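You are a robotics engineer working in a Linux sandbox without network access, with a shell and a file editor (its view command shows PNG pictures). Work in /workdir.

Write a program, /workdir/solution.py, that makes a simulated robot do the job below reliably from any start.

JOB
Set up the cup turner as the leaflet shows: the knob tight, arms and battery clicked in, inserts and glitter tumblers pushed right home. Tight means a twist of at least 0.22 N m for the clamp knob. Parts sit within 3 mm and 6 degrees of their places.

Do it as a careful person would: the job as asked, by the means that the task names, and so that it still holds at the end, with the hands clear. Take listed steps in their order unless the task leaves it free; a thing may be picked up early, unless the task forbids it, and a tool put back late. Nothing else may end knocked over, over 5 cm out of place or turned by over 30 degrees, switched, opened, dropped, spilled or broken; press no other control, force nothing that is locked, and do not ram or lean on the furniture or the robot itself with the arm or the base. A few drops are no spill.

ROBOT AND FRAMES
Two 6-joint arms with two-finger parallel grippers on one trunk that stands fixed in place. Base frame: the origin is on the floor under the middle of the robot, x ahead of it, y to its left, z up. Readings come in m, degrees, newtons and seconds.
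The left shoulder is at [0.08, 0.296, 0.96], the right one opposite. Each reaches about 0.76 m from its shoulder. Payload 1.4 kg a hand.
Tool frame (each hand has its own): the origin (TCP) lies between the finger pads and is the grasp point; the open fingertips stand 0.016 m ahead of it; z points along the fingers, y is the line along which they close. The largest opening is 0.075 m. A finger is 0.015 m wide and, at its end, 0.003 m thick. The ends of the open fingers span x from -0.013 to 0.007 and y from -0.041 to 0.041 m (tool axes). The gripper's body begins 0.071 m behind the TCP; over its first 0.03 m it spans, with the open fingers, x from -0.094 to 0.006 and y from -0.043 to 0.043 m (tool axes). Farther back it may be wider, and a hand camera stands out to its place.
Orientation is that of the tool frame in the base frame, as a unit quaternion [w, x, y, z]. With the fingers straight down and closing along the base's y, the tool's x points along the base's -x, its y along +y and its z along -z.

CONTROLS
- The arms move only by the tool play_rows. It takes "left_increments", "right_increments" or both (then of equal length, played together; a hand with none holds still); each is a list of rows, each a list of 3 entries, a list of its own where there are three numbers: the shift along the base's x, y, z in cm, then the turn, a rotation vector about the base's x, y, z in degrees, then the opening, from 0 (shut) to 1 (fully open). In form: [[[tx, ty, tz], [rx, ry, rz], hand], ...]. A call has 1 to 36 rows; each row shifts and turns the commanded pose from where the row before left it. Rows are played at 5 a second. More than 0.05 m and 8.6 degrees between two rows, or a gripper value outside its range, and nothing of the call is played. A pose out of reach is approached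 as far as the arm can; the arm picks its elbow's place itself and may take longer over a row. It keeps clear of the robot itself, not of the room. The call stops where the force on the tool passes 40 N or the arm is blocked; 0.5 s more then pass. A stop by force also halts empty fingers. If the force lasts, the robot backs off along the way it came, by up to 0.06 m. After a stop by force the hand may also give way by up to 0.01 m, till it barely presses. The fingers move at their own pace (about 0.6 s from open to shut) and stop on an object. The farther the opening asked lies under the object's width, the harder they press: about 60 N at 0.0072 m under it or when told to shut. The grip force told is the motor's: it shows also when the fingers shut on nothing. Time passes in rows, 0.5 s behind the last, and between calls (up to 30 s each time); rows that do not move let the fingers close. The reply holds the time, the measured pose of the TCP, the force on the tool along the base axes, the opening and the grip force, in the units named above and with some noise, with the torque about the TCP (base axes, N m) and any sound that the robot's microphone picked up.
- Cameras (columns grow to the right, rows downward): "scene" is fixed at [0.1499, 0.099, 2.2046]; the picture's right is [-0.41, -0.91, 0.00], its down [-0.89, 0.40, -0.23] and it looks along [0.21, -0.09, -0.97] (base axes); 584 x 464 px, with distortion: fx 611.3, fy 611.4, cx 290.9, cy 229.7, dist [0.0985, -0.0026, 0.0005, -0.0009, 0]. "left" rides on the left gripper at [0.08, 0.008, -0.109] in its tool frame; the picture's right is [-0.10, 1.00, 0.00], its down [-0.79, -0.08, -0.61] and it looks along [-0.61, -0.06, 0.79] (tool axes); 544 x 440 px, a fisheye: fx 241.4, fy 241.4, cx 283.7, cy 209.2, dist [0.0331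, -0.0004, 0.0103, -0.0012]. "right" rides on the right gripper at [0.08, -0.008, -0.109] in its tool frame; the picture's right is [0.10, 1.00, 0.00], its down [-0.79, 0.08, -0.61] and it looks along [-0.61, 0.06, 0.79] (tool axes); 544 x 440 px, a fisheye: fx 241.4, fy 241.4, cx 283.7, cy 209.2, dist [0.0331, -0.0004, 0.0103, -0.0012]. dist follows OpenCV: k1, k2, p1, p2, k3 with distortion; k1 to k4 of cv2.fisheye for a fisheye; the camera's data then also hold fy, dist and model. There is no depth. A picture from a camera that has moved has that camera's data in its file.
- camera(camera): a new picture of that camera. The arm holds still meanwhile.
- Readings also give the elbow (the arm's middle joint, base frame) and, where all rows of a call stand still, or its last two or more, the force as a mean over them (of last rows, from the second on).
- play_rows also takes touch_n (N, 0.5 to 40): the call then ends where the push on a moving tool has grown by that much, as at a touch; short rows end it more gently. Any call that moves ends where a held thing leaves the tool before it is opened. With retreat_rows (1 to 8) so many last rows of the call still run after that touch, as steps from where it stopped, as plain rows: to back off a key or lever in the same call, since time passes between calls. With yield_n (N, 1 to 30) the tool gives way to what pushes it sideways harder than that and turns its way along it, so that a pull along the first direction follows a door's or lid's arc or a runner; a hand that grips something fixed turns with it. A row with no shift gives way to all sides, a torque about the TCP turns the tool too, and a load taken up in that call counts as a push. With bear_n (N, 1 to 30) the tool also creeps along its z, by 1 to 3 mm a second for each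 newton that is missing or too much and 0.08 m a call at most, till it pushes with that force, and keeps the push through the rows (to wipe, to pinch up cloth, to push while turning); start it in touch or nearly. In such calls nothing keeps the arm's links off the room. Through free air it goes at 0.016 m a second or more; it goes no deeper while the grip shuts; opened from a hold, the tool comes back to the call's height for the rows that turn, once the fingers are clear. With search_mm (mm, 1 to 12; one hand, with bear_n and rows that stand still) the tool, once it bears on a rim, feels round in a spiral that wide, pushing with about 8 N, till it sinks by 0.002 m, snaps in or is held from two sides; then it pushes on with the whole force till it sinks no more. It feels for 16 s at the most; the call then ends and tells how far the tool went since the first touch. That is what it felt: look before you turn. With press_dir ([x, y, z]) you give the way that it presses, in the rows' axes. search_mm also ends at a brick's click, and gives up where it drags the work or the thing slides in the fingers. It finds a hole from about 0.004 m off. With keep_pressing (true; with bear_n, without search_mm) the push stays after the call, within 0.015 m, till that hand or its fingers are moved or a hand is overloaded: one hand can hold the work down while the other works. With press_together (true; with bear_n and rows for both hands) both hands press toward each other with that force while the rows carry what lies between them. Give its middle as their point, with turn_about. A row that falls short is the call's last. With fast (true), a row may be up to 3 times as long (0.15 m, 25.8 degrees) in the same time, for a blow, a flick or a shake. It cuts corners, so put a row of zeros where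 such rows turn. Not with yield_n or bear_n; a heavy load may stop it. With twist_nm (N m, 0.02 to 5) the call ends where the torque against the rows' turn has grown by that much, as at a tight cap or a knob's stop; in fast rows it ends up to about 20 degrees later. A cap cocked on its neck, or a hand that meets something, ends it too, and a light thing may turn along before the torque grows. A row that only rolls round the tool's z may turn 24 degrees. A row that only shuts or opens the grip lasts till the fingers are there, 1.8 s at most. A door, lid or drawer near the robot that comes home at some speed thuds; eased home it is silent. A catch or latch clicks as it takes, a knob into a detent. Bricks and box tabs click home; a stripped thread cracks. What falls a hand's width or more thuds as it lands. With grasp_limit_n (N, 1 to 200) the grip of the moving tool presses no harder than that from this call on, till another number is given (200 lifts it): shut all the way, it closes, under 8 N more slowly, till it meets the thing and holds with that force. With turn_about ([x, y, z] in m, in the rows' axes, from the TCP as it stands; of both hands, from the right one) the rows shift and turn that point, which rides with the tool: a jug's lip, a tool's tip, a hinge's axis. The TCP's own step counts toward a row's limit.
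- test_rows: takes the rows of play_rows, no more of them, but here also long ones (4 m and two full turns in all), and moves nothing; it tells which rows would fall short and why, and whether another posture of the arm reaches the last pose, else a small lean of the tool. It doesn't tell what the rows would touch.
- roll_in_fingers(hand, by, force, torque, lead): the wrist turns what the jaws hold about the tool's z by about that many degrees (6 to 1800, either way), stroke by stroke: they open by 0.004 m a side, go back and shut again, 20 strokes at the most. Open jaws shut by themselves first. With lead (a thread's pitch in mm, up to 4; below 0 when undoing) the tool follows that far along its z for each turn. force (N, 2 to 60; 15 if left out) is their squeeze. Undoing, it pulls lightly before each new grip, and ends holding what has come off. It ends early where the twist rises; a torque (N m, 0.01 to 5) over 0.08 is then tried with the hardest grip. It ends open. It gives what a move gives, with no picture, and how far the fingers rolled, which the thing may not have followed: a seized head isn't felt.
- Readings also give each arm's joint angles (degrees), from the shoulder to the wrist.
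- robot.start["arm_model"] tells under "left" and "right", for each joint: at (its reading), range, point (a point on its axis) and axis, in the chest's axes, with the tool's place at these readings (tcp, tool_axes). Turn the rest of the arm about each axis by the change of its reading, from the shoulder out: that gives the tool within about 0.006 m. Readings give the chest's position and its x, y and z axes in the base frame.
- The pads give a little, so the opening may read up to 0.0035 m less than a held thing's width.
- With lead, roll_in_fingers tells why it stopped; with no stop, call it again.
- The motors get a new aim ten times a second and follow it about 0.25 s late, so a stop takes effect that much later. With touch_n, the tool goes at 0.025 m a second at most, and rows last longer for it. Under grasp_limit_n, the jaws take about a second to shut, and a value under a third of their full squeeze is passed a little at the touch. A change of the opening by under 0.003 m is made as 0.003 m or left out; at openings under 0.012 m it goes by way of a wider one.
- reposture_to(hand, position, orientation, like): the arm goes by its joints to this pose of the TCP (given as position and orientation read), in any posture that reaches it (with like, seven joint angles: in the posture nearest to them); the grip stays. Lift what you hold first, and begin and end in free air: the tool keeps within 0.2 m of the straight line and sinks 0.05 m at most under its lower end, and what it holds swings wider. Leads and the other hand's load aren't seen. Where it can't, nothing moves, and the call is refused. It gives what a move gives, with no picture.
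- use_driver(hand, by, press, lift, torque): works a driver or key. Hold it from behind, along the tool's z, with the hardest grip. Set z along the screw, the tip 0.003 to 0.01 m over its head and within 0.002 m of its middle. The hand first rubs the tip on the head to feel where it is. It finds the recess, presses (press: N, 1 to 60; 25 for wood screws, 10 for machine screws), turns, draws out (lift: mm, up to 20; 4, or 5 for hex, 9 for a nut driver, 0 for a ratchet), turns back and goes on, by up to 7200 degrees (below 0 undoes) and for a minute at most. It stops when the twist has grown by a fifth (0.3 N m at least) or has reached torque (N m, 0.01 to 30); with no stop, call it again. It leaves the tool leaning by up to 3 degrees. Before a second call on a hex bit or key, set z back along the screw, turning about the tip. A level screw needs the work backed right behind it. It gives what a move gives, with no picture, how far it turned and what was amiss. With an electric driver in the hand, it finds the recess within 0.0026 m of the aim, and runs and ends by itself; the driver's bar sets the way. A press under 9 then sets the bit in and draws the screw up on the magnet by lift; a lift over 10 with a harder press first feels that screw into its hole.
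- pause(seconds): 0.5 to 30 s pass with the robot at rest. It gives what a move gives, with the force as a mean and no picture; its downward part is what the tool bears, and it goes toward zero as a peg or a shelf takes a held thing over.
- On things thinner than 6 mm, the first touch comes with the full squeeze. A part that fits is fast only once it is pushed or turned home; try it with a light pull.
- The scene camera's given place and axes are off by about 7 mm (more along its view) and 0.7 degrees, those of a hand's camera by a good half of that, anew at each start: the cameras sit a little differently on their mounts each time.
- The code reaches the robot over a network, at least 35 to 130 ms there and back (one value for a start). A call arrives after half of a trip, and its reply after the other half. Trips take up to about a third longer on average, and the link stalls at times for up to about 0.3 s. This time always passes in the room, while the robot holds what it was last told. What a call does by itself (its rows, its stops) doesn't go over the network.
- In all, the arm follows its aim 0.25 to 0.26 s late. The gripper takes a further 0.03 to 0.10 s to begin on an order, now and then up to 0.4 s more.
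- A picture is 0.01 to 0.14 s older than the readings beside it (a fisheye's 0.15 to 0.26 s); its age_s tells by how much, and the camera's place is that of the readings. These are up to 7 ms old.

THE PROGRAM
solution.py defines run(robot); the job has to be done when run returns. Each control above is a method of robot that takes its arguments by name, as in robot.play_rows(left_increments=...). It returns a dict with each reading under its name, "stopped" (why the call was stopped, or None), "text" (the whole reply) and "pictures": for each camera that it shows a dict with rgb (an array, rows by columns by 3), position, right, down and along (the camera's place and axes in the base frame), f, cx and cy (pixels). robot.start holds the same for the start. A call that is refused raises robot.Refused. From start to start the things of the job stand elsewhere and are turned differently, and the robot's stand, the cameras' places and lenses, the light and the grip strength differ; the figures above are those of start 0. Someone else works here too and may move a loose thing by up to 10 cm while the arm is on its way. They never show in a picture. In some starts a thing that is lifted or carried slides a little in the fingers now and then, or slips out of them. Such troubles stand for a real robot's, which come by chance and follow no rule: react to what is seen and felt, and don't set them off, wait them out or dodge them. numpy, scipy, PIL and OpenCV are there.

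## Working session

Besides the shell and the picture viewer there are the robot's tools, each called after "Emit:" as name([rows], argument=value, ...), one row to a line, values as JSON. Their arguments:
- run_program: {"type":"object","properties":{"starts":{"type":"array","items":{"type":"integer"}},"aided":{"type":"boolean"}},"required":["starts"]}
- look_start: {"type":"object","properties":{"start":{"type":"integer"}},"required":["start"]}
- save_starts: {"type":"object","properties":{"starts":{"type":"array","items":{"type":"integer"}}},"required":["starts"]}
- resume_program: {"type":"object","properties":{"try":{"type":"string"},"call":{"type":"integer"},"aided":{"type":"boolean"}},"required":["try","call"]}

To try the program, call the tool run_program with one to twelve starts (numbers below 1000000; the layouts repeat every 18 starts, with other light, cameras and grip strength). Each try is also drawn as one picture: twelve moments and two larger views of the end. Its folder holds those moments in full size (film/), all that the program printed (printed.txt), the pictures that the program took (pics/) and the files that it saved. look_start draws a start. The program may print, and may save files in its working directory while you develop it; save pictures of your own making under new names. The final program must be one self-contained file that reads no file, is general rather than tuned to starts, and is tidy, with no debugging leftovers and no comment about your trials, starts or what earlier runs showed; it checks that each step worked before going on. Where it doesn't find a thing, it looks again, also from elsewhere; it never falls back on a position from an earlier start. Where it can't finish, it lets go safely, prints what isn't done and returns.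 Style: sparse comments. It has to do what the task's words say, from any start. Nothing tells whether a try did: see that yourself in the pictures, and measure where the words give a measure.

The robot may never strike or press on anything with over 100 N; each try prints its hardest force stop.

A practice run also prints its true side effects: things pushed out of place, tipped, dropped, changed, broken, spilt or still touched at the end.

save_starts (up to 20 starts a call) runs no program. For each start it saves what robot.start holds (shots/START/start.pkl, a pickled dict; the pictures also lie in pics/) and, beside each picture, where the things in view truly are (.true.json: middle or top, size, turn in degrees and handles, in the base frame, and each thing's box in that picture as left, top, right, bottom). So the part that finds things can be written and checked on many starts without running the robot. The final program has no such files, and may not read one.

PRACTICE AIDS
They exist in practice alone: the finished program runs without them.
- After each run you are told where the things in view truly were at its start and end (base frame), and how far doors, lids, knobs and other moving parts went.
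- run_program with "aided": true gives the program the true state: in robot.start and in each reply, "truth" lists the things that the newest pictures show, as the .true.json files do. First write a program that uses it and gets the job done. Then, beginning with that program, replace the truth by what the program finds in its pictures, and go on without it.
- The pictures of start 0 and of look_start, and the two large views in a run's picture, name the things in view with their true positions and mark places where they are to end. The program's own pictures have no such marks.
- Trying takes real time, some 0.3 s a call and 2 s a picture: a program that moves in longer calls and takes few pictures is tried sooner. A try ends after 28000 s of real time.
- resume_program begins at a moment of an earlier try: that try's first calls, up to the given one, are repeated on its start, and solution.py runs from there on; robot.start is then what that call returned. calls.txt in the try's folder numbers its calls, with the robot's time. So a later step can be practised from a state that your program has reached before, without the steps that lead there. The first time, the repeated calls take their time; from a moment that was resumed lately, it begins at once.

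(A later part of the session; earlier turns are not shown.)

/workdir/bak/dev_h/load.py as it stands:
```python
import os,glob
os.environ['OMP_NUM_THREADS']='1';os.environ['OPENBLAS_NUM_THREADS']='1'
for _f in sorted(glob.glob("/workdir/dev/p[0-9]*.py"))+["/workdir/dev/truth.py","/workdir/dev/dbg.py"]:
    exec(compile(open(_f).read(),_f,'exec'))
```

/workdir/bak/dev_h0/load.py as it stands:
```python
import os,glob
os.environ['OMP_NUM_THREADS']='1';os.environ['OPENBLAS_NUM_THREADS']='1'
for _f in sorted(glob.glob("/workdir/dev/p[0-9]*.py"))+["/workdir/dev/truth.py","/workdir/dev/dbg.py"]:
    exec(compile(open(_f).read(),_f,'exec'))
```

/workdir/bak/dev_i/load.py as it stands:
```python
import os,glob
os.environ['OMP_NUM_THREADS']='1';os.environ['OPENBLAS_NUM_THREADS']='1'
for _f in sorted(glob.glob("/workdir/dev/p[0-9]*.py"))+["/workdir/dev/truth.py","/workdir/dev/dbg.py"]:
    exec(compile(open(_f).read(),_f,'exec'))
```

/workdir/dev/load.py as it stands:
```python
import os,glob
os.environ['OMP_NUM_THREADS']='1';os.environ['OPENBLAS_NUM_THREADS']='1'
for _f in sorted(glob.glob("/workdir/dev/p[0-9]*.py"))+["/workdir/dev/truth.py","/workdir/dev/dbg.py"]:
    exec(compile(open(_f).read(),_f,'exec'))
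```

```bash
cd /workdir; cat dev/p0_geom.py dev/p1_models.py
```

```text
import copy
import itertools
import re
import time

import cv2
import numpy as np
from scipy.linalg import block_diag
from scipy.ndimage import gaussian_filter1d, maximum_filter1d
from scipy.spatial import ConvexHull, cKDTree
from scipy.spatial.transform import Rotation

MM = 1e-3
DEG = np.pi / 180
EX, EY, EZ = np.eye(3)
norm = np.linalg.norm


# ---------------------------------------------------------------- poses (4 x 4)

def pose(p=(0, 0, 0), R=np.eye(3)):
    T = np.zeros(np.broadcast_shapes(np.shape(p)[:-1], np.shape(R)[:-2]) + (4, 4))
    T[..., :3, :3], T[..., :3, 3], T[..., 3, 3] = R, p, 1
    return T


def shift(x=0.0, y=0.0, z=0.0):
    return pose((x * MM, y * MM, z * MM))


def rot(v):
    return cv2.Rodrigues(np.asarray(v, float).reshape(3, 1))[0]


def turn(axis, degrees):
    return pose(R=rot(np.asarray(axis, float) * degrees * DEG))


def turns(axis, step, span=360):
    return [turn(axis, a) for a in range(0, span, step)]


def rotvec(R):
    return Rotation.from_matrix(R[:3, :3]).as_rotvec()


def inv(T):
    return pose(-T[:3, :3].T @ T[:3, 3], T[:3, :3].T)


def apply(T, P):
    return np.asarray(P) @ T[:3, :3].T + T[:3, 3]


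def exp6(d):
    return pose(d[:3], rot(d[3:]))


def log6(T):
    return np.r_[T[:3, 3], rotvec(T)]


def moved(T, d):
    return pose(T[:3, 3] + d, T[:3, :3])


def blend(A, B, s):
    return pose(A[:3, 3] + s * (B[:3, 3] - A[:3, 3]), rot(s * rotvec(B @ inv(A))) @ A[:3, :3])


def gap(A, B):
    """Distance (m) and angle (degrees) between two poses."""
    return norm(A[:3, 3] - B[:3, 3]), norm(rotvec(inv(A) @ B)) / DEG


def heading(v):
    return np.arctan2(v[1], v[0]) / DEG


def wrap(a, period=360.0):
    return (a + period / 2) % period - period / 2


def unit(v):
    return v / np.maximum(norm(v, axis=-1, keepdims=True), 1e-12)


def adjoint(T):
    R, p = T[:3, :3], T[:3, 3]
    return np.block([[R, np.cross(p, R.T).T], [np.zeros((3, 3)), R]])


def spread(mm, degrees, within=np.eye(4)):
    """How far a pose may be off, as a matrix; the amounts are given along the axes of the frame within."""
    return adjoint(within) * np.r_[np.broadcast_to(mm, 3) * MM, np.broadcast_to(degrees, 3) * DEG]


def level(T):
    """The room's axes, seen from the pose T."""
    return pose(R=T[:3, :3].T)


# ---------------------------------------------------------------- shapes (given in mm)

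# Brightness, redness and blueness of a top face (logarithms, against the board's colour), and how much they vary.
MATERIALS = {
    "none": ((0.0, 0.1, -0.1), (9, 9, 9)),
    "wood": ((-0.05, 0.23, -0.28), (0.15, 0.04, 0.05)),
    "plate": ((0.02, 0.22, -0.26), (0.15, 0.035, 0.05)),
    "board": ((0.0, 0.0, 0.0), (0.16, 0.025, 0.03)),
    "rest": ((-0.55, 0.25, -0.3), (0.3, 0.04, 0.06)),
    "black": ((-1.1, 0.14, -0.08), (0.25, 0.04, 0.05)),
    "label": ((-0.7, 0.25, -0.22), (0.4, 0.12, 0.15)),
    "grey": ((0.02, 0.12, -0.075), (0.13, 0.03, 0.03)),
    "white": ((0.22, 0.145, -0.125), (0.14, 0.03, 0.035)),
    "metal": ((0.15, 0.18, -0.2), (0.25, 0.07, 0.11)),
    "alu": ((0.2, 0.145, -0.11), (0.17, 0.03, 0.035)),
    "pink": ((0.02, 0.43, 0.01), (0.17, 0.08, 0.035)),
    "green": ((-0.35, -0.54, -0.55), (0.16, 0.06, 0.06)),
    "bore": ((-1.1, -0.25, -0.42), (0.25, 0.25, 0.15)),
    "red": ((-1.2, 1.5, -0.04), (0.3, 0.3, 0.06)),
    "blue": ((-0.68, -0.32, 0.66), (0.25, 0.08, 0.13)),
    "orange": ((-0.35, 0.66, -0.68), (0.2, 0.15, 0.18)),
    "hand": ((-0.9, 0.14, -0.1), (0.4, 0.05, 0.05)),
}
MATERIAL = {name: i for i, name in enumerate(MATERIALS)}
TINT, TINT_SPREAD = np.array(list(MATERIALS.values()), np.float32).transpose(1, 0, 2)
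TO_TINT = np.array([(1 / 3, 1, 0), (1 / 3, -1, -1), (1 / 3, 0, 1)], np.float32)
BOARD_COLOUR, FLARE = np.array((0.58, 0.69, 0.79), np.float32), 0.08


def tint_of(material, up):
    """The tint of a face whose normal points that much upwards, and its spread."""
    dim = (1 - np.clip(up, -0.2, 1))[..., None].astype(np.float32)
    return (TINT[material] - np.minimum(dim, 1) ** 2 * np.float32((0.9, 0.03, -0.03)),
            TINT_SPREAD[material] + dim * np.float32((0.17, 0.025, 0.025)))


class Solid:
    """A convex piece: its planes, points along its edges, and its axis if it is round."""

    def __init__(self, corners, material, edges=(), axis=None, step=3.0):
        self.corners = np.asarray(corners, float) * MM
        self.material = MATERIAL[material]
        planes = ConvexHull(self.corners).equations
        self.planes = planes[np.unique(planes.round(6), axis=0, return_index=True)[1]]
        self.axis = axis
        points, tangents = [np.zeros((0, 3))], [np.zeros((0, 3))]
        for a, b in edges:
            n = int(norm(b - a) / step + 0.537)
            if n:
                points.append((a + np.outer((np.arange(n) + 0.5) / n, b - a)) * MM)
                tangents.append(np.tile(unit(b - a), (n, 1)))
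        self.points, self.tangents = np.vstack(points), np.vstack(tangents)

    def placed(self, T):
        solid = copy.copy(self)
        solid.corners, solid.points, solid.tangents = apply(T, self.corners), apply(T, self.points), self.tangents @ T[:3, :3].T
        solid.planes, solid.axis = self.planes @ inv(T), self.axis and (*apply(T, self.axis[:2]), self.axis[2])
        return solid


def box(x, y, z, material, step=3.0):
    c = np.array(list(itertools.product(x, y, z)), float)
    edges = [(c[i], c[i | k]) for i in range(8) for k in (1, 2, 4) if not i & k]
    return Solid(c, material, edges, step=step)


def cylinder(axis, span, radii, material, centre=(0, 0, 0), rims=(0, 1)):
    radii = np.broadcast_to(radii, 2)
    u = np.roll(axis, 1)
    v = np.cross(axis, u)
    ends = [np.asarray(centre, float) + axis * s for s in span]

    def circle(n):
        a = (np.arange(n) + 0.5) * 2 * np.pi / n
        return np.outer(np.cos(a), u) + np.outer(np.sin(a), v)

    solid = Solid(np.vstack([e + r * circle(20) for e, r in zip(ends, radii)]), material,
                  axis=(ends[0] * MM, ends[1] * MM, radii * MM))
    for k in rims:
        ring = circle(int(max(14, radii[k] * 2 + 0.37)))
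        solid.points = np.vstack([solid.points, (ends[k] + radii[k] * ring) * MM])
        solid.tangents = np.vstack([solid.tangents, np.cross(axis, ring)])
    return solid


def frame(x, y, z, wall, material):
    """Four walls round the opening x by y."""
    wx, wy = np.broadcast_to(wall, 2)
    long = (x[0] - wx, x[1] + wx)
    return [box(long, (y[0] - wy, y[0]), z, material), box(long, (y[1], y[1] + wy), z, material),
            box((x[0] - wx, x[0]), y, z, material), box((x[1], x[1] + wx), y, z, material)]


def about(centre, size):
    return centre - size / 2, centre + size / 2


class Shape:
    def __init__(self, solids):
        self.solids = solids
        self.planes = np.vstack([s.planes for s in solids])
        self.starts = np.cumsum([0] + [len(s.planes) for s in solids[:-1]])
        self.owner = np.concatenate([[k] * len(s.planes) for k, s in enumerate(solids)])
        self.materials = np.array([s.material for s in solids])
        self.points = np.vstack([s.points for s in solids])
        self.tangents = np.vstack([s.tangents for s in solids])
        self.corners = np.vstack([s.corners for s in solids])
        self.centre = (self.corners.min(0) + self.corners.max(0)) / 2
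        self.radius = norm(self.corners - self.centre, axis=1).max()

    def edges(self, eye):
        """Edge points and tangents, with the outlines of round pieces as seen from eye."""
        points, tangents = [self.points], [self.tangents]
        for a, b, radii in (s.axis for s in self.solids if s.axis):
            along = unit(b - a)
            out = eye - a - along * ((eye - a) @ along)
            c = radii.mean() / max(norm(out), 1e-6)
            n = int(norm(b - a) / (3 * MM) + 0.537)
            if c < 0.95 and n:
                s = ((np.arange(n) + 0.5) / n)[:, None]
                for sign in (1, -1):
                    side = c * unit(out) + sign * np.sqrt(1 - c * c) * np.cross(along, unit(out))
                    p, q = a + radii[0] * side, b + radii[1] * side
                    points.append(p + s * (q - p))
                    tangents.append(np.tile(unit(q - p), (n, 1)))
        return np.vstack(points), np.vstack(tangents)

    def cast(self, eye, rays):
        """Distance, plane index of the first hit of each ray (inf where it misses)."""
        slope = rays @ self.planes[:, :3].T
        slope[np.abs(slope) < 1e-9] = 1e-9
        t = -(self.planes[:, :3] @ eye + self.planes[:, 3]) / slope
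        entry = np.where(slope < 0, t, -np.inf)
        near = np.maximum.reduceat(entry, self.starts, axis=1)
        far = np.minimum.reduceat(np.where(slope > 0, t, np.inf), self.starts, axis=1)
        near[(near > far) | (near <= 0)] = np.inf
        first = near.argmin(1)
        plane = np.where(self.owner == first[:, None], entry, -np.inf).argmax(1)
        return near.min(1), plane

    def distance(self, points):
        """A lower bound of the distance of each point from the shape; below 0 inside."""
        d = points @ self.planes[:, :3].T + self.planes[:, 3]
        return np.maximum.reduceat(d, self.starts, axis=1).min(1)


class Part:
    """A shape with a pose, which may ride on a parent: the base, a hand or a camera."""

    def __init__(self, kind, shape, local, parent=None):
        self.kind, self.shape, self.local, self.parent = kind, shape, local, parent
        self.slack, self.lost = spread(0.01, 0.01), False

    @property
    def T(self):
        return self.local if self.parent is None else self.parent.T @ self.local

    @T.setter
    def T(self, T):
        self.local = T if self.parent is None else inv(self.parent.T) @ T

    def attach(self, parent):
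        T, self.parent = self.T, parent
        self.T = T


def cast(parts, eye, rays):
    """Distance, part index, material and surface normal that each ray meets first."""
    n = len(rays)
    depth, who, material, normal = np.full(n, np.inf), np.full(n, -1), np.zeros(n, int), np.zeros((n, 3))
    for k, part in enumerate(parts):
        shape, T = part.shape, part.T
        R, to = T[:3, :3], apply(T, shape.centre) - eye
        along = rays @ to
        close = np.nonzero((to @ to - along ** 2 < shape.radius ** 2) & (along > -shape.radius))[0]
        for near in (close[i:i + 4000] for i in range(0, len(close), 4000)):
            t, plane = shape.cast(apply(inv(T), eye), rays[near] @ R)
            hit = t < depth[near]
            i, plane = near[hit], plane[hit]
            depth[i], who[i] = t[hit], k
            material[i], normal[i] = shape.materials[shape.owner[plane]], shape.planes[plane, :3] @ R.T
    return depth, who, material, normal


# ---------------------------------------------------------------- the kit
# Each part's frame is that of its place on the base: x towards the motors, y left, z up.

BLOCK_X, POST_Y, STATIONS = 62.4, 20.0, (68.0, -28.0)
PLATE_TOP, POCKET_FLOOR, POST_TOP, STUD_TOP = 17.4, 32.0, 102.0, 118.0
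PAN_X, DOCK = -31.5, (62.2, -92.5)
BOARD_SIZE, BOARD_THICKNESS, TABLE_LEVEL = (340.0, 820.0), 8.0, 0.74


def block(x, y, z, material="none"):
    return Solid(list(itertools.product(x, y, z)), material)


def base_solids():
    solids = [box(about(0, 190), about(0, 236), (2, PLATE_TOP), "plate")]
    outer, inner, z = about(BLOCK_X, 63.4), about(BLOCK_X, 52), (PLATE_TOP, 46)
    left, right = (about(y, 48) for y in STATIONS)
    for y in ((POST_Y - 80, right[0]), (right[1], left[0]), (left[1], POST_Y + 80)):
        solids.append(box(outer, y, z, "black"))
    for y in (left, right):
        solids += [box((outer[0], inner[0]), y, z, "black"), box((inner[1], outer[1]), y, z, "black"),
                   box(inner, y, (PLATE_TOP, POCKET_FLOOR), "black")]
    solids += [box(about(BLOCK_X, 14), about(POST_Y, 14), (46, POST_TOP), "metal"),
               cylinder(EZ, (POST_TOP, STUD_TOP), 2.6, "metal", (BLOCK_X, POST_Y, 0))]
    for y in STATIONS:
        solids += frame(about(PAN_X, 105.1), about(y, 59), (PLATE_TOP, 18.7), 4.9, "black")
    return solids + frame(about(DOCK[0], 46), about(DOCK[1], 31.6), (PLATE_TOP, 29.6), 2.4, "black")


def knob_solids():
    lobe = np.array([(0, 0), (12.3, -7.1), (16.6, -2.4), (16.6, 2.4), (12.3, 7.1)])
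    solids = [cylinder(EZ, (-10.5, -0.5), 9.2, "black")]
    for k in range(6):
        outline = lobe @ turn(EZ, 60 * k)[:2, :2]
        low, high = (np.c_[outline, np.full(5, z)] for z in (-0.5, 10.2))
        edges = [(ring[i], ring[i + 1]) for ring in (low, high) for i in (1, 2, 3)]
        solids.append(Solid(np.vstack([low, high]), "black", edges + [(low[i], high[i]) for i in (2, 3)], step=2))
    return solids


def tumbler_solids(colour):
    return [cylinder(EX, (-49.8, 50), (27.9, 28.4), colour), cylinder(EX, (-50, -49.8), 27.9, "metal", rims=())]


def finger_solids(sign, with_edges):
    levels = [(16, 6.3, -5.7, 2.8, 0), (-10.8, 6.4, -28.6, 7.5, 0.7), (-44, 6.6, -52.3, 21.3, 2.4), (-56, 7, -94, 27, 3)]
    rings = [np.array([(front, sign * pad, z), (front, sign * thick, z), (back, sign * (pad + thick / 2), z),
                       (back, sign * pad, z)]) for z, front, back, thick, pad in levels]
    solids = []
    for k, (a, b) in enumerate(zip(rings, rings[1:])):
        edges = [(a[i], b[i]) for i in (0, 1, 3)] + [(a[0], a[1]), (a[0], a[3])] * (k == 0)
        solids.append(Solid(np.vstack([a, b]), "hand", edges if with_edges and k < 2 else (), step=1.5))
    return solids


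SHAPES = {kind: Shape(solids) for kind, solids in {
    "base": base_solids(),
    "motor": [box((-24.8, 24.8), about(0, 46), about(0, 62), "grey"),
              box((-43, -24.8), about(0, 8), about(9, 8), "metal"),
              cylinder(EX, (-25, -24.8), 14.8, "black", (0, 0, 9), rims=(0,))],
    "bar": frame(about(0, 15.2), about(0, 15.2), (-5, 5), (6.1, 67.1), "alu"),
    "knob": knob_solids(),
    "pan": frame(about(0, 100), about(0, 54), about(0, 17), 2, "pink")
    + [box(about(0, 100), about(0, 54), (-8.5, -6.5), "pink")],
    "arm": [box((29.5, 52.5), about(0, 24), about(0, 24), "white"), cylinder(EX, (-51, 29.5), 7.9, "white"),
            cylinder(EX, (-52.5, -51), (6.5, 7.9), "white", rims=()), cylinder(EX, (-2.6, 1.7), 11.9, "white")],
    "insert": [cylinder(EX, (-24.2, 24.2), 25, "green"), cylinder(EX, (-26, -24.2), (22.6, 25), "green", rims=(0,)),
               cylinder(EX, (24.2, 26), (25, 22.6), "green", rims=(1,)), cylinder(EX, (-26.1, 26.1), 8.6, "bore")],
    "red": tumbler_solids("red"),
    "blue": tumbler_solids("blue"),
    "battery": [box(about(0, 44), about(0, 30), about(0, 42), "orange"),
                box(about(0, 35.5), (-15.1, -14), about(8, 15), "label")],
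    "rest": [box(about(0, 200), (-28, -15), (0, 11), "rest"), box(about(0, 200), (15, 28), (0, 11), "rest"),
             block(about(0, 200), (-15, 15), (0, 3), "rest")],
    "board": [box(*(about(0, s) for s in BOARD_SIZE), (-0.5, 0), "board", step=6),
              block(*(about(0, s) for s in BOARD_SIZE), (-BOARD_THICKNESS, -0.5), "rest")],
    "table": [block((-210, 600), (-610, 620), (-40, -BOARD_THICKNESS), "wood")],
    "finger+": finger_solids(1, True),
    "finger-": finger_solids(-1, True),
    "palm": [block((-95, 8), (-66, 66), (-100, -50), "hand")],
    "neck": [cylinder(EZ, (-200, -100), 33, "hand", (-44.5, 0, 0))],
    "wrist": [cylinder(EZ, (-140, -100), 31, "hand", (-44.5, 0, 0)), cylinder(EZ, (-270, -140), 48, "hand", (-44.5, 0, 0)),
              block((66, 110), (-25, 25), (-143, -99), "hand"), block((-15, 70), (-10, 10), (-135, -115), "hand")],
    "leaflet": [Solid([(x, y, z) for y in (-290, 290) for x, z in ((205, -8), (400, -8), (290, 270), (400, 270))], "none")],
    "wall": [block((-600, 600), (-700, -605), (-50, 800))],
    "backdrop": [block((-2000, 2000), (-2000, 2000), (200, 300), "white"),
                 block((-300, -200), (-2000, 2000), (-2000, 2000), "white")],
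}.items()}


def new_part(kind, T, parent=None):
    return Part(kind, SHAPES[kind], T, parent)


def skin(solids, step):
    """Points spread over the surface of some solids."""
    points = []
    for solid in solids:
        for a, b, c in solid.corners[ConvexHull(solid.corners).simplices]:
            n = int(max(norm(b - a), norm(c - a), norm(c - b)) / (step * MM)) + 1
            u, v = (g.ravel()[:, None] / n for g in np.mgrid[:n + 1, :n + 1])
            points.append((a + u * (b - a) + v * (c - a))[(u + v)[:, 0] < 1 + 1e-9])
    points = np.vstack([s.corners for s in solids] + points)
    return points[np.unique(np.floor(points / (0.8 * step * MM)), axis=0, return_index=True)[1]]


FINGER_SKIN = {s: np.vstack([skin(finger_solids(s, False)[:1], 6), skin(finger_solids(s, False)[1:], 11)]) for s in (1, -1)}
BODY_SKIN = np.vstack([skin([block((-95, 8), (-45, 45), (-100, -56))], 13), skin(SHAPES["wrist"].solids, 18)])
SKINS = {kind: skin(SHAPES[kind].solids, 8) for kind in
         ("base", "motor", "bar", "knob", "pan", "arm", "insert", "red", "blue", "battery", "rest")}


def patches(shape, count):
    """Equal patches of the open surface: their middles, normals (as long as the area) and materials."""
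    rng = np.random.default_rng(0)
    hulls = [ConvexHull(solid.corners) for solid in shape.solids]
    triangles = np.vstack([hull.points[hull.simplices] for hull in hulls])
    normals = np.vstack([hull.equations[:, :3] for hull in hulls])
    materials = np.repeat(shape.materials, [len(hull.simplices) for hull in hulls])
    areas = norm(np.cross(triangles[:, 1] - triangles[:, 0], triangles[:, 2] - triangles[:, 0]), axis=1) / 2
    k = np.searchsorted(np.cumsum(areas), (np.arange(8 * count) + 0.5) / (8 * count) * areas.sum())
    points = np.einsum("nc,ncx->nx", rng.dirichlet((1, 1, 1), len(k)), triangles[k])
    bare = np.nonzero(shape.distance(points + 0.05 * MM * normals[k]) > 0)[0]
    pick = bare[np.linspace(0, len(bare) - 1, count).astype(int)]
    return points[pick], normals[k[pick]] * areas.sum() * len(bare) / len(k) / count, materials[k[pick]]


PATCHES = {kind: patches(SHAPES[kind], 900 if kind == "base" else 400) for kind in SKINS}


def finger_skin(width):
    return np.vstack([FINGER_SKIN[s] + s * width / 2 * EY for s in (1, -1)])


def gripper_parts(T, width, parent=None):
    return [new_part(kind, T @ pose(side * width / 2 * EY), parent)
            for kind, side in (("finger+", 1), ("finger-", -1), ("palm", 0))]
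```

```bash
cd /workdir; cat dev/p2_view.py dev/p4c_find.py
```

```text
# ---------------------------------------------------------------- pictures

def camera_pose(picture):
    axes = np.array([picture["right"], picture["down"], picture["along"]], float).T
    return pose(picture["position"], Rotation.from_matrix(axes).as_matrix())


class View(Part):
    """A picture of a hand's fisheye camera; T is the camera's pose in the room."""

    def __init__(self, picture, T):
        super().__init__("view", None, T)
        self.smooth = cv2.GaussianBlur(np.asarray(picture["rgb"], np.float32) / 255, (0, 0), 0.7)
        self.focal = np.array([picture["f"], picture.get("fy", picture["f"])], float)
        self.middle = np.array([picture["cx"], picture["cy"]], float)
        self.dist = np.asarray(picture["dist"], float)[:4]
        self.own, self.seen = [], {}

    def bend(self, angle):
        return angle * (1 + angle ** 2 * np.polyval(self.dist[::-1], angle ** 2))

    def pixels(self, local):
        r = np.maximum(np.hypot(local[..., 0], local[..., 1]), 1e-9)
        return local[..., :2] * (self.bend(np.arctan2(r, local[..., 2])) / r)[..., None] * self.focal + self.middle

    def project(self, points):
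        return self.pixels(apply(inv(self.T), points))

    def rays(self, uv):
        xy = (uv - self.middle) / self.focal
        angles = np.linspace(0, 1.6, 400)
        angle = np.interp(norm(xy, axis=-1), self.bend(angles), angles)[..., None]
        return np.concatenate([unit(xy) * np.sin(angle), np.cos(angle)], -1) @ self.T[:3, :3].T

    def inside(self, uv, margin=3):
        h, w = self.smooth.shape[:2]
        return ((uv[..., 0] > margin) & (uv[..., 0] < w - 1 - margin) & (uv[..., 1] > margin)
                & (uv[..., 1] < h - 1 - margin) & (norm((uv - self.middle) / self.focal, axis=-1) < 1.14))

    def shows(self, part):
        """How well the picture bears out a part and what is mounted on it."""
        return self.seen.get(part, (0, 0.0))[1]

    def sample(self, uv):
        uv = uv.astype(np.float32)
        return cv2.remap(self.smooth, uv[..., 0], uv[..., 1], cv2.INTER_LINEAR, borderMode=cv2.BORDER_REPLICATE)


def shade(material, normal):
    return (BOARD_COLOUR + FLARE) * np.exp(tint_of(material, normal[:, 2])[0] @ np.linalg.inv(TO_TINT))


class Edges:
    """The visible edge points of some parts in a view, with how well the picture fits across each."""

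    def __init__(self, view, parts, scene, reach, spacing=2.5):
        self.view, self.parts, self.reach = view, parts, reach
        eye = view.T[:3, 3]
        found = [part.shape.edges(apply(inv(part.T), eye)) for part in parts]
        who = np.concatenate([np.full(len(p), k) for k, (p, _) in enumerate(found)])
        index = np.concatenate([np.arange(len(p)) for p, _ in found])
        local = np.vstack([p for p, _ in found])
        points = np.vstack([apply(part.T, p) for part, (p, _) in zip(parts, found)])
        tangents = np.vstack([t @ part.T[:3, :3].T for part, (_, t) in zip(parts, found)])
        uv = view.project(points)
        along = view.project(points + tangents * MM) - uv
        distance = norm(points - eye, axis=1)
        keep = np.nonzero(view.inside(uv) & (norm(along, axis=1) * distance > 0.25 * MM * view.focal[0]))[0]
        scene = list(scene) + view.own
        depth = cast(scene, eye, unit(points[keep] - eye))[0]
        keep = keep[depth > distance[keep] - 0.8 * MM]
        cell = np.c_[np.floor(uv[keep] / spacing), np.round(heading(along[keep].T) / 45) % 4]
        keep = keep[np.unique(cell, axis=0, return_index=True)[1]]
        normal = unit(along[keep])[:, ::-1] * (1, -1)
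        sides = [cast(scene, eye, view.rays(uv[keep] + s * 1.3 * normal)) for s in (-1, 1)]
        (d0, w0, m0, n0), (d1, w1, m1, n1) = sides
        with np.errstate(invalid="ignore"):
            jump = np.abs(d0 - d1) > 8 * MM
        crease = (m0 == m1) & (((n0 * n1).sum(1) < 0.7) | jump)
        ours = np.array([any(p is q for q in parts) for p in scene] + [False])
        hidden = ((d0 < distance[keep] - 4 * MM) & ~ours[w0]) | ((d1 < distance[keep] - 4 * MM) & ~ours[w1])
        good = ((m0 != m1) | crease) & ~hidden
        keep = keep[good]
        self.who, self.index, self.local = who[keep], index[keep], local[keep]
        self.uv, self.normal = uv[keep], normal[good]
        self.sides = np.c_[m0, m1][good]
        self.expected = (shade(m1, n1) - shade(m0, n0))[good]
        self.count = len(keep)
        if self.count:
            self.score()

    def score(self):
        steps = np.arange(-self.reach - 1, self.reach + 1.01, 0.5)
        uv = self.uv[:, None] + steps[:, None] * self.normal[:, None]
        along = 1.0 * self.normal[:, None, ::-1] * (1, -1)
        colour = (self.view.sample(uv) + self.view.sample(uv + along) + self.view.sample(uv - along)) / 3
        change = colour[:, 4:] - colour[:, :-4]
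        same = self.sides[:, 0] == self.sides[:, 1]
        vague = same | np.isin(self.sides, [MATERIAL["none"], MATERIAL["metal"]]).any(1)
        size = norm(self.expected, axis=1)
        matched = (change * unit(self.expected)[:, None]).sum(2)
        strength = norm(change, axis=2)
        signed = np.maximum(matched, 0) ** 2 / (strength + 1e-6)
        self.response = np.where((vague | (size < 0.12))[:, None], strength, signed)
        self.response *= self.view.inside(uv[:, 2:-2], 1)
        needed = np.clip(0.22 * size, 0.04, 0.2)[:, None]
        self.weight = np.where(same, 0.35, np.where(vague, 0.5, 1.0))
        self.fit = self.response ** 2 / (self.response ** 2 + needed ** 2)
        self.steps = steps[2:-2]
        r = self.response
        self.peak = np.zeros_like(r, bool)
        self.peak[:, 1:-1] = (r[:, 1:-1] >= r[:, :-2]) & (r[:, 1:-1] > r[:, 2:]) & (self.fit[:, 1:-1] > 0.12)
        self.peak &= r > 0.5 * maximum_filter1d(r, 9, axis=1)
        self.place = np.tile(self.steps, (self.count, 1))
        bend = np.minimum(r[:, :-2] - 2 * r[:, 1:-1] + r[:, 2:], -1e-9)
        self.place[:, 1:-1] += np.clip(0.25 * (r[:, :-2] - r[:, 2:]) / bend, -0.25, 0.25)

    def slopes(self, things=()):
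        """Where the points now lie across their edges, and how that changes with the poses of these things."""
        back = inv(self.view.T)
        T = np.array([back @ part.T for part in self.parts])[self.who]
        local = np.einsum("nij,nj->ni", T[:, :3, :3], self.local) + T[:, :3, 3]
        uv = self.view.pixels(local)
        slope = np.stack([((self.view.pixels(local + 1e-5 * e) - uv) * self.normal).sum(1) for e in np.eye(3)], 1) / 1e-5
        in_part = np.einsum("nji,nj->ni", T[:, :3, :3], slope)
        by_part = np.c_[in_part, np.cross(self.local, in_part)]
        J = np.zeros((self.count, len(things), 6))
        for column, thing in enumerate(things):
            if thing is self.view:
                J[:, column] = -np.c_[slope, np.cross(local, slope)]
            for k, part in enumerate(self.parts):
                if thing is part or thing is part.parent:
                    carry = np.eye(6) if thing is part else adjoint(inv(part.local))
                    J[self.who == k, column] += by_part[self.who == k] @ carry
        return ((uv - self.uv) * self.normal).sum(1), J.reshape(self.count, 6 * len(things))

    def match(self, at, width):
        """Offset to the likeliest picture edge, and its weight."""
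        off = self.place - at[:, None]
        likely = np.where(self.peak, self.fit * np.exp(-0.5 * (off / width) ** 2), 0)
        best = likely.argmax(1)[:, None]
        return np.take_along_axis(off, best, 1)[:, 0], np.take_along_axis(likely, best, 1)[:, 0] * self.weight

    def quality(self, which=slice(None)):
        """The share of the edge points that the picture bears out."""
        if not self.count:
            return 0.0
        weight = self.match(self.slopes()[0], 1.0)[1]
        return weight[which].sum() / max(self.weight[which].sum(), 1e-9)

    def search(self, at, slope, sigma, seed=0):
        """The step within about the spread sigma that lays most edge points on picture edges."""
        rng = np.random.default_rng(seed)
        pick = rng.permutation(self.count)[:450]
        slope, at = slope[pick] @ sigma, at[pick]
        ridge = (self.fit * self.peak * self.weight[:, None])[pick]
        rows = np.arange(len(pick))[:, None]
        gain = np.linalg.svd(slope / np.sqrt(len(pick)), full_matrices=False)
        axes, pixels = gain[2], gain[1]
        tries = rng.normal(size=(1500, 6)) * 1.2
        tries[0] = 0
        width = max(0.22 * pixels[0], 1.0)
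        for _ in range(6):
            table = maximum_filter1d(ridge, 2 * int(width) + 1, axis=1)
            table = gaussian_filter1d(table, width, axis=1, mode="constant")
            table[:, [0, -1]] = 0
            cell = np.clip(np.rint((at[:, None] + slope @ tries.T + self.reach) * 2), 0, table.shape[1] - 1)
            value = table[rows, cell.astype(int)].sum(0) / self.weight[pick].sum() - 0.004 * (tries ** 2).sum(1)
            best = tries[np.argsort(-value)[:25]]
            noise = rng.normal(size=(500, 6)) * np.minimum(width / np.maximum(pixels, 1e-6), 0.6) @ axes
            tries = np.vstack([best, best[rng.integers(0, 25, 500) * rng.integers(0, 2, 500)] + noise])
            width = max(width * 0.65, 1.0)
        return sigma @ best[0]


PIXEL_NOISE = 1.2


def adjust(edge_sets, free, widths=(2.5, 1.8, 1.3, 1.0, 1.0)):
    """Fit views and parts to the edges. free: {view or part: (prior local pose, spread in its own axes)}."""
    things = list(free)
    column = {thing: slice(6 * k, 6 * k + 6) for k, thing in enumerate(things)}
    prior = block_diag(*(np.linalg.inv(free[t][1] @ free[t][1].T + 1e-12 * np.eye(6)) for t in things))
    for width in widths:
        H = prior.copy()
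        g = -prior @ np.concatenate([log6(inv(free[t][0]) @ t.local) for t in things])
        for edges in (e for e in edge_sets if e.count):
            at, J = edges.slopes(things)
            off, weight = edges.match(at, width)
            weight = weight / PIXEL_NOISE ** 2
            H += J.T @ (J * weight[:, None])
            g += J.T @ (weight * off)
        step = np.linalg.solve(H, g)
        for thing in things:
            thing.local = thing.local @ exp6(step[column[thing]])
    cover = np.linalg.inv(H)
    return {thing: cover[column[thing], column[thing]] for thing in things}


def locate(view, thing, parts, scene, sigma, tries=2, give=1.0):
    """Search for the pose of the view, or of the thing that these parts make up; gives the quality of the fit.
    With a give under 1, the pose is held the closer to where it was in what the picture shows only weakly."""
    free = {thing: (thing.local, sigma * give)}
    for k in range(tries):
        edges = Edges(view, parts, scene, 4)
        if edges.count < 8:
            return 0.0
        slope = edges.slopes([thing])[1]
        scale = sigma * (1.0 if k == 0 else 0.3)
        edges.reach = int(np.clip(2.5 * np.percentile(norm(slope @ scale, axis=1), 80), 4, 45))
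        edges.score()
        thing.local = thing.local @ exp6(edges.search(np.zeros(edges.count), slope, scale))
        adjust([edges], free, (2.0, 1.5))
    edges = Edges(view, parts, scene, 4)
    adjust([edges], free, (1.5, 1.2, 1.0))
    return edges.quality()

# ---------------------------------------------------------------- finding parts

SIDES = [np.eye(4), turn(EX, 90), turn(EX, -90), turn(EY, 90), turn(EY, -90), turn(EX, 180)]
ALIKE = {"bar": [A @ B for A in turns(EZ, 180) for B in turns(EY, 180)], "knob": turns(EZ, 60), "pan": turns(EZ, 180),
         "arm": turns(EX, 90), "insert": [A @ B for A in turns(EZ, 180) for B in turns(EX, 5)],
         "red": turns(EX, 5), "blue": turns(EX, 5), "rest": turns(EZ, 180)}
FLAT = ("base", "turner", "rest")
FOOTING = {kind: np.vstack([SHAPES[kind].corners, PATCHES[kind][0][::3]]) for kind in SKINS}
FOOTING["knob"] = np.vstack([SHAPES["knob"].solids[0].corners]
                            + [apply(T, np.array([(0, 17, -0.5), (0, 17, 10.2)]) * MM) for T in turns(EZ, 60)])


def kind_of(group):
    """The kind of one part, or that of the base with all that is mounted on it."""
    if len(group) == 1:
        return group[0].kind
    shape = Shape([solid.placed(inv(group[0].T) @ part.T) for part in group for solid in part.shape.solids])
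    SHAPES["turner"], PATCHES["turner"], FOOTING["turner"] = shape, patches(shape, 1200), FOOTING["base"]
    return "turner"


def twins(kind, T):
    return T @ np.array(ALIKE.get(kind, [np.eye(4)]))


def likest(kind, T, other):
    """Of the poses that look the same as T, the one turned most like the other."""
    same = twins(kind, T)
    return same[(same[:, :3, :3] * other[:3, :3]).sum((1, 2)).argmax()]


def stands_like(kind, T, other):
    return (twins(kind, T)[:, 2, :3] @ other[2, :3]).max() > 0.9


def distinct(kind, poses, degrees):
    kept = []
    for T in poses:
        if not kept or np.einsum("aij,bij->ab", twins(kind, T)[:, :3, :3], np.array(kept)[:, :3, :3]).max() < 1 + 2 * np.cos(degrees * DEG):
            kept.append(T)
    return np.array(kept)


def misfit(tint, material, up):
    mean, sigma = tint_of(material, up)
    off = (tint - mean) / sigma
    off[..., 0] *= np.where(off[..., 0] < 0, 0.5, 1)  # it may lie in a shadow
    return 0.5 * (off ** 2).sum(-1)


class Evidence:
    """What a picture shows that the known things don't explain."""

    def __init__(self, view, scene):
        self.view, self.eye = view, view.T[:3, 3]
        h, w = view.smooth.shape[:2]
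        uv = np.stack(np.meshgrid(np.arange(0.5, w, 2), np.arange(0.5, h, 2)), -1)
        self.rays, self.size = view.rays(uv).reshape(-1, 3), uv.shape[:2]
        self.depth, _, self.material, self.normal = cast(scene + view.own, self.eye, self.rays)
        self.depth[~view.inside(uv).ravel()] = 0
        self.tint = np.log((view.smooth + FLARE) / (BOARD_COLOUR + FLARE)) @ TO_TINT
        board = self.tint[::2, ::2].reshape(-1, 3)[(self.material == MATERIAL["board"]) & (self.depth > 0)]
        if len(board) > 100:
            blue = board[:, 2] - board[:, 1]
            white = np.median(board[(blue >= np.percentile(blue, 70)) & (blue <= np.percentile(blue, 90))], 0)
            off = misfit(board - white, MATERIAL["board"], np.ones(1))
            self.tint -= np.median(board[off <= max(off.min(), 4)], 0)
        self.explain()

    def explain(self):
        material, up = (a.reshape(self.size) for a in (self.material, self.normal[:, 2]))
        fits = [misfit(self.tint[::2, ::2], np.roll(material, d, axis), np.roll(up, d, axis)) for d in (-1, 1) for axis in (0, 1)]
        self.explained = np.where(material == MATERIAL["none"], 1.0, np.minimum(np.min(fits, 0), 6))

    def add(self, part):
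        depth, _, material, normal = cast([part], self.eye, self.rays)
        nearer = depth < self.depth
        self.depth[nearer], self.material[nearer], self.normal[nearer] = depth[nearer], material[nearer], normal[nearer]
        self.explain()

    def gain(self, points, materials, up):
        """How much better (-1 to 1) the picture is explained with such faces there, and where that is seen."""
        uv = np.rint(self.view.project(points) / 2).astype(int)
        u, v = (np.clip(uv[..., k], 0, self.size[1 - k] - 1) for k in (0, 1))
        seen = norm(points - self.eye, axis=-1) < self.depth.reshape(self.size)[v, u] + 4 * MM
        return np.clip((self.explained[v, u] - misfit(self.tint[2 * v, 2 * u], materials, up)) / 3, -1, 1) * seen, seen

    def weigh(self, kind, poses):
        """For a part at each pose: the gain summed over its outline, and the size of that outline."""
        points, normals, materials = PATCHES[kind]
        points, normals = swept(poses, points), normals @ np.swapaxes(poses[:, :3, :3], 1, 2)
        pick = np.nonzero(np.einsum("ijk,ijk->ij", normals, self.eye - points) > 0)
        points, normals = points[pick], normals[pick]
        size = (normals * (self.eye - points)).sum(1) / norm(self.eye - points, axis=1) ** 3
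        gain, seen = self.gain(points, materials[pick[1]], unit(normals)[:, 2])
        return [np.bincount(pick[0], size * g, len(poses)) for g in (gain, seen)]


class Relief:
    """The height of what lies on the table."""

    STEP, CORNER, SIZE = 0.003, np.array([0.05, -0.75]), (270, 500)

    def __init__(self, parts):
        self.grid = np.stack(np.meshgrid(*map(np.arange, self.SIZE), indexing="ij"), -1) * self.STEP + self.CORNER
        self.height = np.full(self.SIZE, TABLE_LEVEL - 0.1)
        for part in parts:
            self.add(part)

    def add(self, part):
        eye = np.r_[part.T[:2, 3], 300.0]
        rays = unit(np.c_[self.grid.reshape(-1, 2), np.full(np.prod(self.SIZE), TABLE_LEVEL)] - eye)
        height = np.maximum(eye[2] + cast([part], eye, rays)[0] * rays[:, 2], 0)
        self.height = np.maximum(self.height, cv2.erode(height.reshape(self.SIZE), np.ones((2, 2))))

    def at(self, points):
        cell = np.clip(((points[..., :2] - self.CORNER) / self.STEP + 1).astype(int), 0, np.array(self.SIZE) - 1)
        return self.height[cell[..., 0], cell[..., 1]]

    def lowest(self, kind, poses):
        """The height at which a part comes to lie in each of these poses."""
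        points = swept(poses, FOOTING[kind])
        return poses[:, 2, 3] + (self.at(points) - points[..., 2]).max(1)

    def settle(self, kind, T):
        """T tipped into the nearest stable pose."""
        for degrees in (4, 4, 4, 3, 2, 2, 1, 1, 0.5, 0.5, 0.25) * (kind not in FLAT) + (0,):
            tips = [np.eye(3)] + [rot(Y[:3, 0] * degrees * DEG) for Y in turn(EZ, heading(T[:3, np.abs(T[2, :3]).argmin()])) @ np.array(turns(EZ, 15))]
            tried = pose(T[:3, 3], np.array(tips) @ T[:3, :3])
            tried[:, 2, 3] = self.lowest(kind, tried)
            T = tried[(tried[:, 2, 3] + 1e-6 * (np.arange(len(tips)) > 0)).argmin()]
        return T


class Finder:
    """Looks for parts in some pictures, by their colours first and then by their edges."""

    def __init__(self, world, views, lost=()):
        self.world, self.lost = world, list(lost)
        self.evidence = [Evidence(view, self.scene(view)) for view in views]
        self.floor = Relief(world.fixtures[:2])
        self.relief = copy.copy(self.floor)
        for part in world.known(self.lost):
            self.relief.add(part)

    def scene(self, view):
        return [p for p in self.world.scenery(view.hand) + self.world.fixtures[2:3] if p not in self.lost]

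    def add(self, part):
        for known in self.evidence + [self.relief]:
            known.add(part)

    def peaks(self, kind, relief, near, count=3):
        points, _, materials = PATCHES[kind]
        material = np.bincount(materials).argmax()
        size = np.sort(np.ptp(points[materials == material], axis=0))
        grid, ground = relief.grid[::2, ::2], relief.height[::2, ::2]
        total = np.zeros_like(ground)
        for share in (0.5, 0.9):
            points = np.dstack([grid, ground + share * size[0]])
            gains, seen = zip(*(e.gain(points, material, np.array([[[0.2]], [[1.0]]])) for e in self.evidence))
            total += np.max(gains, 1).sum(0) / (np.sum(seen, 0) + 1)
        total = cv2.GaussianBlur(total, (0, 0), np.sqrt(size[1] * size[2]) / 5 / (2 * relief.STEP))
        total[(np.abs(apply(inv(self.world.board.T), np.dstack([grid, ground]))) > (0.225, 0.54, 0.1)).any(-1)] = -9
        if near is not None:
            total -= 2 * (norm(grid - near[:2], axis=-1) / 0.2) ** 4
        found = []
        for _ in range(count):
            k = np.unravel_index(total.argmax(), total.shape)
            if not found or total[k] > max(0.3 * best, 0):
                best = total[k] if not found else best
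                found.append(np.r_[grid[k], ground[k]])
            total[norm(grid - grid[k], axis=-1) < 0.5 * size[2] + 0.015] = -9
        return found

    def climb(self, kind, relief, evidence, poses, scales):
        """Nudge each pose into one that explains the pictures better; gives them with their values, best first."""
        size = np.ptp(SHAPES[kind].corners, axis=0)
        rows, dims = np.arange(len(poses)), 3 if kind in FLAT else 6

        def nudged(poses, amounts):
            """The poses moved by these amounts: along, across, round, up, and tipped both ways."""
            lying = poses[:, :2, :3] * size
            along = lying[rows, :, norm(lying, axis=1).argmax(1)]
            axes = spin(EZ, np.arctan2(along[:, 1], along[:, 0]))
            reach = np.abs(np.swapaxes(axes, 1, 2) @ poses[:, :3, :3]) @ size
            by = np.zeros(amounts.shape[:2] + (6,))
            by[..., [0, 1, 5, 2, 3, 4][:dims]] = amounts
            shifts = by[..., :3] * (reach * (0.2, 0.2, 0) + 0.004)[:, None] @ np.swapaxes(axes, 1, 2)
            turned = Rotation.from_rotvec((by[..., 3:] * 0.22 @ np.swapaxes(axes, 1, 2)).reshape(-1, 3)).as_matrix()
            tried = pose((poses[:, None, :3, 3] + shifts).reshape(-1, 3), turned @ poses[:, :3, :3].repeat(by.shape[1], 0))
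            floor = relief.lowest(kind, tried)
            above = np.maximum(poses[:, 2, 3] - relief.lowest(kind, poses), 0)[:, None] + shifts[..., 2]
            tried[:, 2, 3] = floor + np.clip(above.ravel(), 0, 0.008)
            gain, outline = np.sum([e.weigh(kind, tried) for e in evidence], 0)
            lifted = tried[:, 2, 3] - floor + 0.7 * (tried[:, 2, 3] - TABLE_LEVEL)
            return tried.reshape(len(poses), -1, 4, 4), gain.reshape(len(poses), -1), outline.mean(), lifted.reshape(len(poses), -1)

        for scale in scales:
            steps = np.r_[np.zeros((1, dims)), np.eye(dims), -np.eye(dims)] * scale
            tried, gain, outline, lifted = nudged(poses, np.tile(steps, (len(poses), 1, 1)))
            values = gain / (outline + 1e-6) - 4 * lifted
            ahead, back = np.maximum(values[:, 1:] - values[:, :1], 0).reshape(-1, 2, dims).swapaxes(0, 1)
            joint, gain, _, lifted = nudged(poses, np.sign(ahead - back)[:, None] * scale)
            tried, values = np.hstack([tried, joint]), np.hstack([values, gain / (outline + 1e-6) - 4 * lifted])
            poses, value = tried[rows, values.argmax(1)], values.max(1)
        return poses[np.argsort(-value)], np.sort(value)[::-1]

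    def judge(self, kind, T, evidence, tilt):
        """Fit the edges of a part at about T; gives the pose, what its edges and colours earn, and out of how much."""
        part, sigma = new_part(kind, T), spread((4, 4, 0.5 * tilt), (tilt, tilt, 5), level(T))
        scenes = [self.scene(e.view) + [part] for e in evidence]
        locate(evidence[0].view, part, [part], scenes[0], sigma, 1)
        for reach, widths in ((5, (3, 2)), (4, (1.6, 1.2, 1))):
            edge_sets = [Edges(e.view, [part], scene, reach) for e, scene in zip(evidence, scenes)]
            adjust(edge_sets, {part: (T, sigma)}, widths)
        gain, outline = np.sum([e.weigh(kind, part.T[None]) for e in evidence], 0)[:, 0]
        counts = [edges.weight.sum() if edges.count else 0 for edges in edge_sets]
        return part.T, (np.dot([edges.quality() - 0.35 for edges in edge_sets], counts), gain), (sum(counts) + 10, outline + 1e-3)

    def clearest(self, kind, T):
        outlines = [e.weigh(kind, T[None])[1][0] for e in self.evidence]
        return [self.evidence[k] for k in np.argsort(outlines)[::-1][:4]]

    def confirm(self, kind, T):
        T, earned, out_of = self.judge(kind, T, self.clearest(kind, T), 0.1 if kind in FLAT else 1.5)
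        return 0.35 + np.divide(earned, out_of).sum(), T

    def find(self, kind, near, before):
        """The merit (about 1 if sure) and pose of the likeliest such part; before is how it stood when last seen."""
        relief = self.floor if kind in FLAT else self.relief
        turned = distinct(kind, [Y @ S for S in SIDES[:1 if kind in FLAT else 6] for Y in turns(EZ, 20)], 15)
        spots, found = [], [(0.0, before)]
        for peak in self.peaks(kind, relief, near):
            evidence = self.clearest(kind, pose(peak + 0.02 * EZ))
            poses, values = self.climb(kind, relief, evidence[:3], pose(peak - EZ, turned[:, :3, :3]), (1, 0.8))
            spots.append((values[0], evidence, poses))
        spots.sort(key=lambda spot: -spot[0])
        for value, evidence, poses in spots:
            if value > 0 and (value > spots[0][0] - 0.25 or max(merit for merit, _ in found) < 1.2):
                poses = self.climb(kind, relief, evidence, distinct(kind, poses, 30)[:12], (0.8, 0.6, 0.4, 0.25))[0]
                turned_over = [poses[0] @ S @ Y for S in SIDES[:1 if kind in FLAT else 6] for Y in turns(EZ, 90)]
                turned_over = pose(poses[0, :3, 3] - EZ, np.array(turned_over)[:, :3, :3])
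                poses = distinct(kind, np.r_[poses[:1], turned_over, poses[1:4]], 25)
                poses = self.climb(kind, relief, evidence, poses, (0.6, 0.4, 0.25, 0.15))[0]
                usual = np.array([stands_like(kind, T, before) for T in poses])
                poses = poses[(np.cumsum(usual) <= 5) & usual | (np.arange(len(poses)) < 5)]
                if kind == "rest":
                    poses = [poses[0] @ shift(x=x) for x in range(-60, 61, 12)]
                judged = [self.judge(kind, relief.settle(kind, T), evidence, 0.5) for T in poses]
                if kind not in FLAT and np.ptp(relief.at(apply(poses[0], 1.1 * SKINS[kind]))) > 2 * MM:
                    judged += [self.judge(kind, T, evidence, 4) for T in poses[:2]]
                fitted, earned, out_of = map(np.array, zip(*judged))
                merits = 0.35 + (earned / np.maximum(np.median(out_of, 0), 0.8 * out_of)).sum(1) - 0.15 * (np.arange(len(judged)) >= len(poses))
                found += zip(merits, fitted)
        merit, T = max(found, key=lambda f: f[0] + 0.08 * stands_like(kind, f[1], before))
        return merit, likest(kind, T, before)
```

```bash
cd /workdir; cp -r dev bak/dev_j; ls -t tmp/*.py | head -8; cat tmp/rp.py; cat $(ls -t tmp/*.py | head -1); cat tmp/c2.py; ls shots | tr '\n' ' '
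```

```text
tmp/c2.py
tmp/h2.py
tmp/dry.py
tmp/c1.py
tmp/e3.py
tmp/drop.py
tmp/v6.py
tmp/v4.py
exec(open('/workdir/dev/load.py').read())
from PIL import Image
np.set_printoptions(precision=2,suppress=True,linewidth=200)
def LOG(*a):print(*a)
def P6(T): return '[%s|%s]'%(' '.join('%.1f'%v for v in T[:3,3]*1e3),' '.join('%.1f'%v for v in rotvec(T)/DEG))
class Old:
    def __init__(s,run,k):
        s.d=f'/workdir/runs/{run:03d}_start{k}';s.k=k;s.w=World(FakeRobot(k));s.widths=[]
        for l in open(s.d+'/log.txt'):
            m=re.match(r'  #(\d+) t\d+ play (\w).* w([\d.]+) g',l)
            if m:s.widths.append((int(m[1]),m[2],float(m[3])*MM))
        fs=sorted([(int(os.path.basename(f).split('_')[0]),f) for f in glob.glob(s.d+'/pics/*.png')])[3:]
        calls=[int(l.split()[0]) for l in open(s.d+'/calls.txt') if 'camera' in l];assert len(calls)==len(fs),(len(calls),len(fs))
        s.pics={n:f for n,(_,f) in zip(calls,fs) if 'scene' not in f}
        for h in s.w.hands:h.update=lambda:None;h.T=pose((0.2,h.sign*0.5,1.1))@DOWN
    def view(s,n):
        f=s.pics[n];p=json.load(open(f[:-3]+'json'));p['rgb']=np.array(Image.open(f).convert('RGB'));side='left' if 'left' in f else 'right'
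        h=s.w.hands[side=='right'];v=View(p,camera_pose(p));h.width=([0.075]+[w for m,c,w in s.widths if m<n and c==side[0]])[-1]
        v.hand,v.read,v.width=h,v.T@inv(h.told_mount),h.width;h.place(v);return v
    def surveyed(s):
        w=s.w;f=f'/workdir/tmp/old{s.k}.pkl';views=[s.view(n) for n in sorted(s.pics)[:10]]
        if not os.path.exists(f):
            g=globals();lr,sk=g['look_round'],g['seek'];g['look_round']=lambda w:views;g['seek']=lambda *a:None
            survey(w);g['look_round'],g['seek']=lr,sk
            pickle.dump((w.board.T,[(h.mount,{a:b for a,b in h.calibration.__dict__.items() if a!='linkage'}) for h in w.hands],[(p.kind,p.T,p.slack,p.lost) for p in w.parts]),open(f,'wb'))
        B,hs,ps=pickle.load(open(f,'rb'));w.set_board(B);w.parts=[]
        for h,(m,c) in zip(w.hands,hs):h.mount=m;h.calibration.__dict__.update(c)
        for kind,T,sl,lost in ps:p=new_part(kind,T);p.slack,p.lost=sl,lost;w.parts.append(p)
        w.base=w.parts[0]
        for v in views:v.hand.place(v)
        return views
    def mount(s,count):
        s.S=seats(s.w.base)
        for seat in s.S[:count]:
            p=max([p for p in s.w.parts if p.kind==seat.kind and p.parent is None],key=lambda p:p.T[1,3]);p.parent=s.w.base;p.local=seat.local;seat.part=p;p.slack=spread(1,1 if p.kind!='knob' else (1,1,15))
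if __name__=='__main__':
    for k in sys.argv[1:]:Old(29,int(k)).surveyed()
exec(open('/workdir/dev/load.py').read())
def LOG(*a):print('   ',*[str(x)[:260] for x in a])
def P6(T): return ''
def assembled(i,bx,by,yaw,upto):
    w=fake_world(i);w.base.T=pose((bx,by,.748))@turn(EZ,yaw)
    S=seats(w.base)
    for seat in S[:upto]:
        part=[p for p in w.parts if p.kind==seat.kind and p.parent is None][0]
        part.parent=w.base;part.local=seat.local;seat.part=part
    return w,S
if __name__=='__main__':
  w,S=assembled(0,.435,.099,3,12);pl=Planner(w)
  b=[p for p in w.parts if p.kind=='battery'][0];print(b.T.round(2))
  g=pl.grasps['battery'];T0=b.T
  def feas(place):
    c=pl.costs(b,[place])[0];n=len(g.T);out=[]
    for k in np.nonzero(np.isfinite(c))[0]:
        h=w.hands[k//n];r=pl.finger_room(h,b,place,g.T[k%n],g.width[k%n])
        if r:out.append('%s:%s/w%d/%.1f/%d'%(h.side[0],describe(place.T@g.T[k%n]),g.width[k%n]*1e3,c[k],r*1e3))
    return np.isfinite(c).sum(),len(out),' '.join(out[:14])
  print('goal',feas(S[-1].places()[0]))
  for a in (0,-15):
    b.T=pose(T0[:3,3],turn(EZ,a)[:3,:3]@T0[:3,:3]);print('start',feas(Place(b.T)))
    t0=time.time()
    try:pl.next_move(b,S[-1].places())
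    except Trouble as e:print(e)
    print(time.time()-t0)
exec(open('/workdir/dev/load.py').read())
def LOG(*a):print('   ',*[str(x)[:260] for x in a])
def P6(T): return ''
def assembled(i,bx,by,yaw,upto):
    w=fake_world(i);w.base.T=pose((bx,by,.748))@turn(EZ,yaw)
    S=seats(w.base)
    for seat in S[:upto]:
        part=[p for p in w.parts if p.kind==seat.kind and p.parent is None][0]
        part.parent=w.base;part.local=seat.local;seat.part=part
    return w,S
if __name__=='__main__':
  w,S=assembled(0,.435,.099,3,12);pl=Planner(w)
  b=[p for p in w.parts if p.kind=='battery'][0];print(b.T.round(2))
  g=pl.grasps['battery'];T0=b.T
  def feas(place):
    c=pl.costs(b,[place])[0];n=len(g.T);out=[]
    for k in np.nonzero(np.isfinite(c))[0]:
        h=w.hands[k//n];r=pl.finger_room(h,b,place,g.T[k%n],g.width[k%n])
        if r:out.append('%s:%s/w%d/%.1f/%d'%(h.side[0],describe(place.T@g.T[k%n]),g.width[k%n]*1e3,c[k],r*1e3))
    return np.isfinite(c).sum(),len(out),' '.join(out[:14])
  print('goal',feas(S[-1].places()[0]))
  for a in (0,-15):
    b.T=pose(T0[:3,3],turn(EZ,a)[:3,:3]@T0[:3,:3]);print('start',feas(Place(b.T)))
    t0=time.time()
    try:pl.next_move(b,S[-1].places())
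    except Trouble as e:print(e)
    print(time.time()-t0)
0 1 10 11 12 13 14 15 16 17 199 2 200 202 203 205 207 210 213 3 4 5 6 7 8 9 
```

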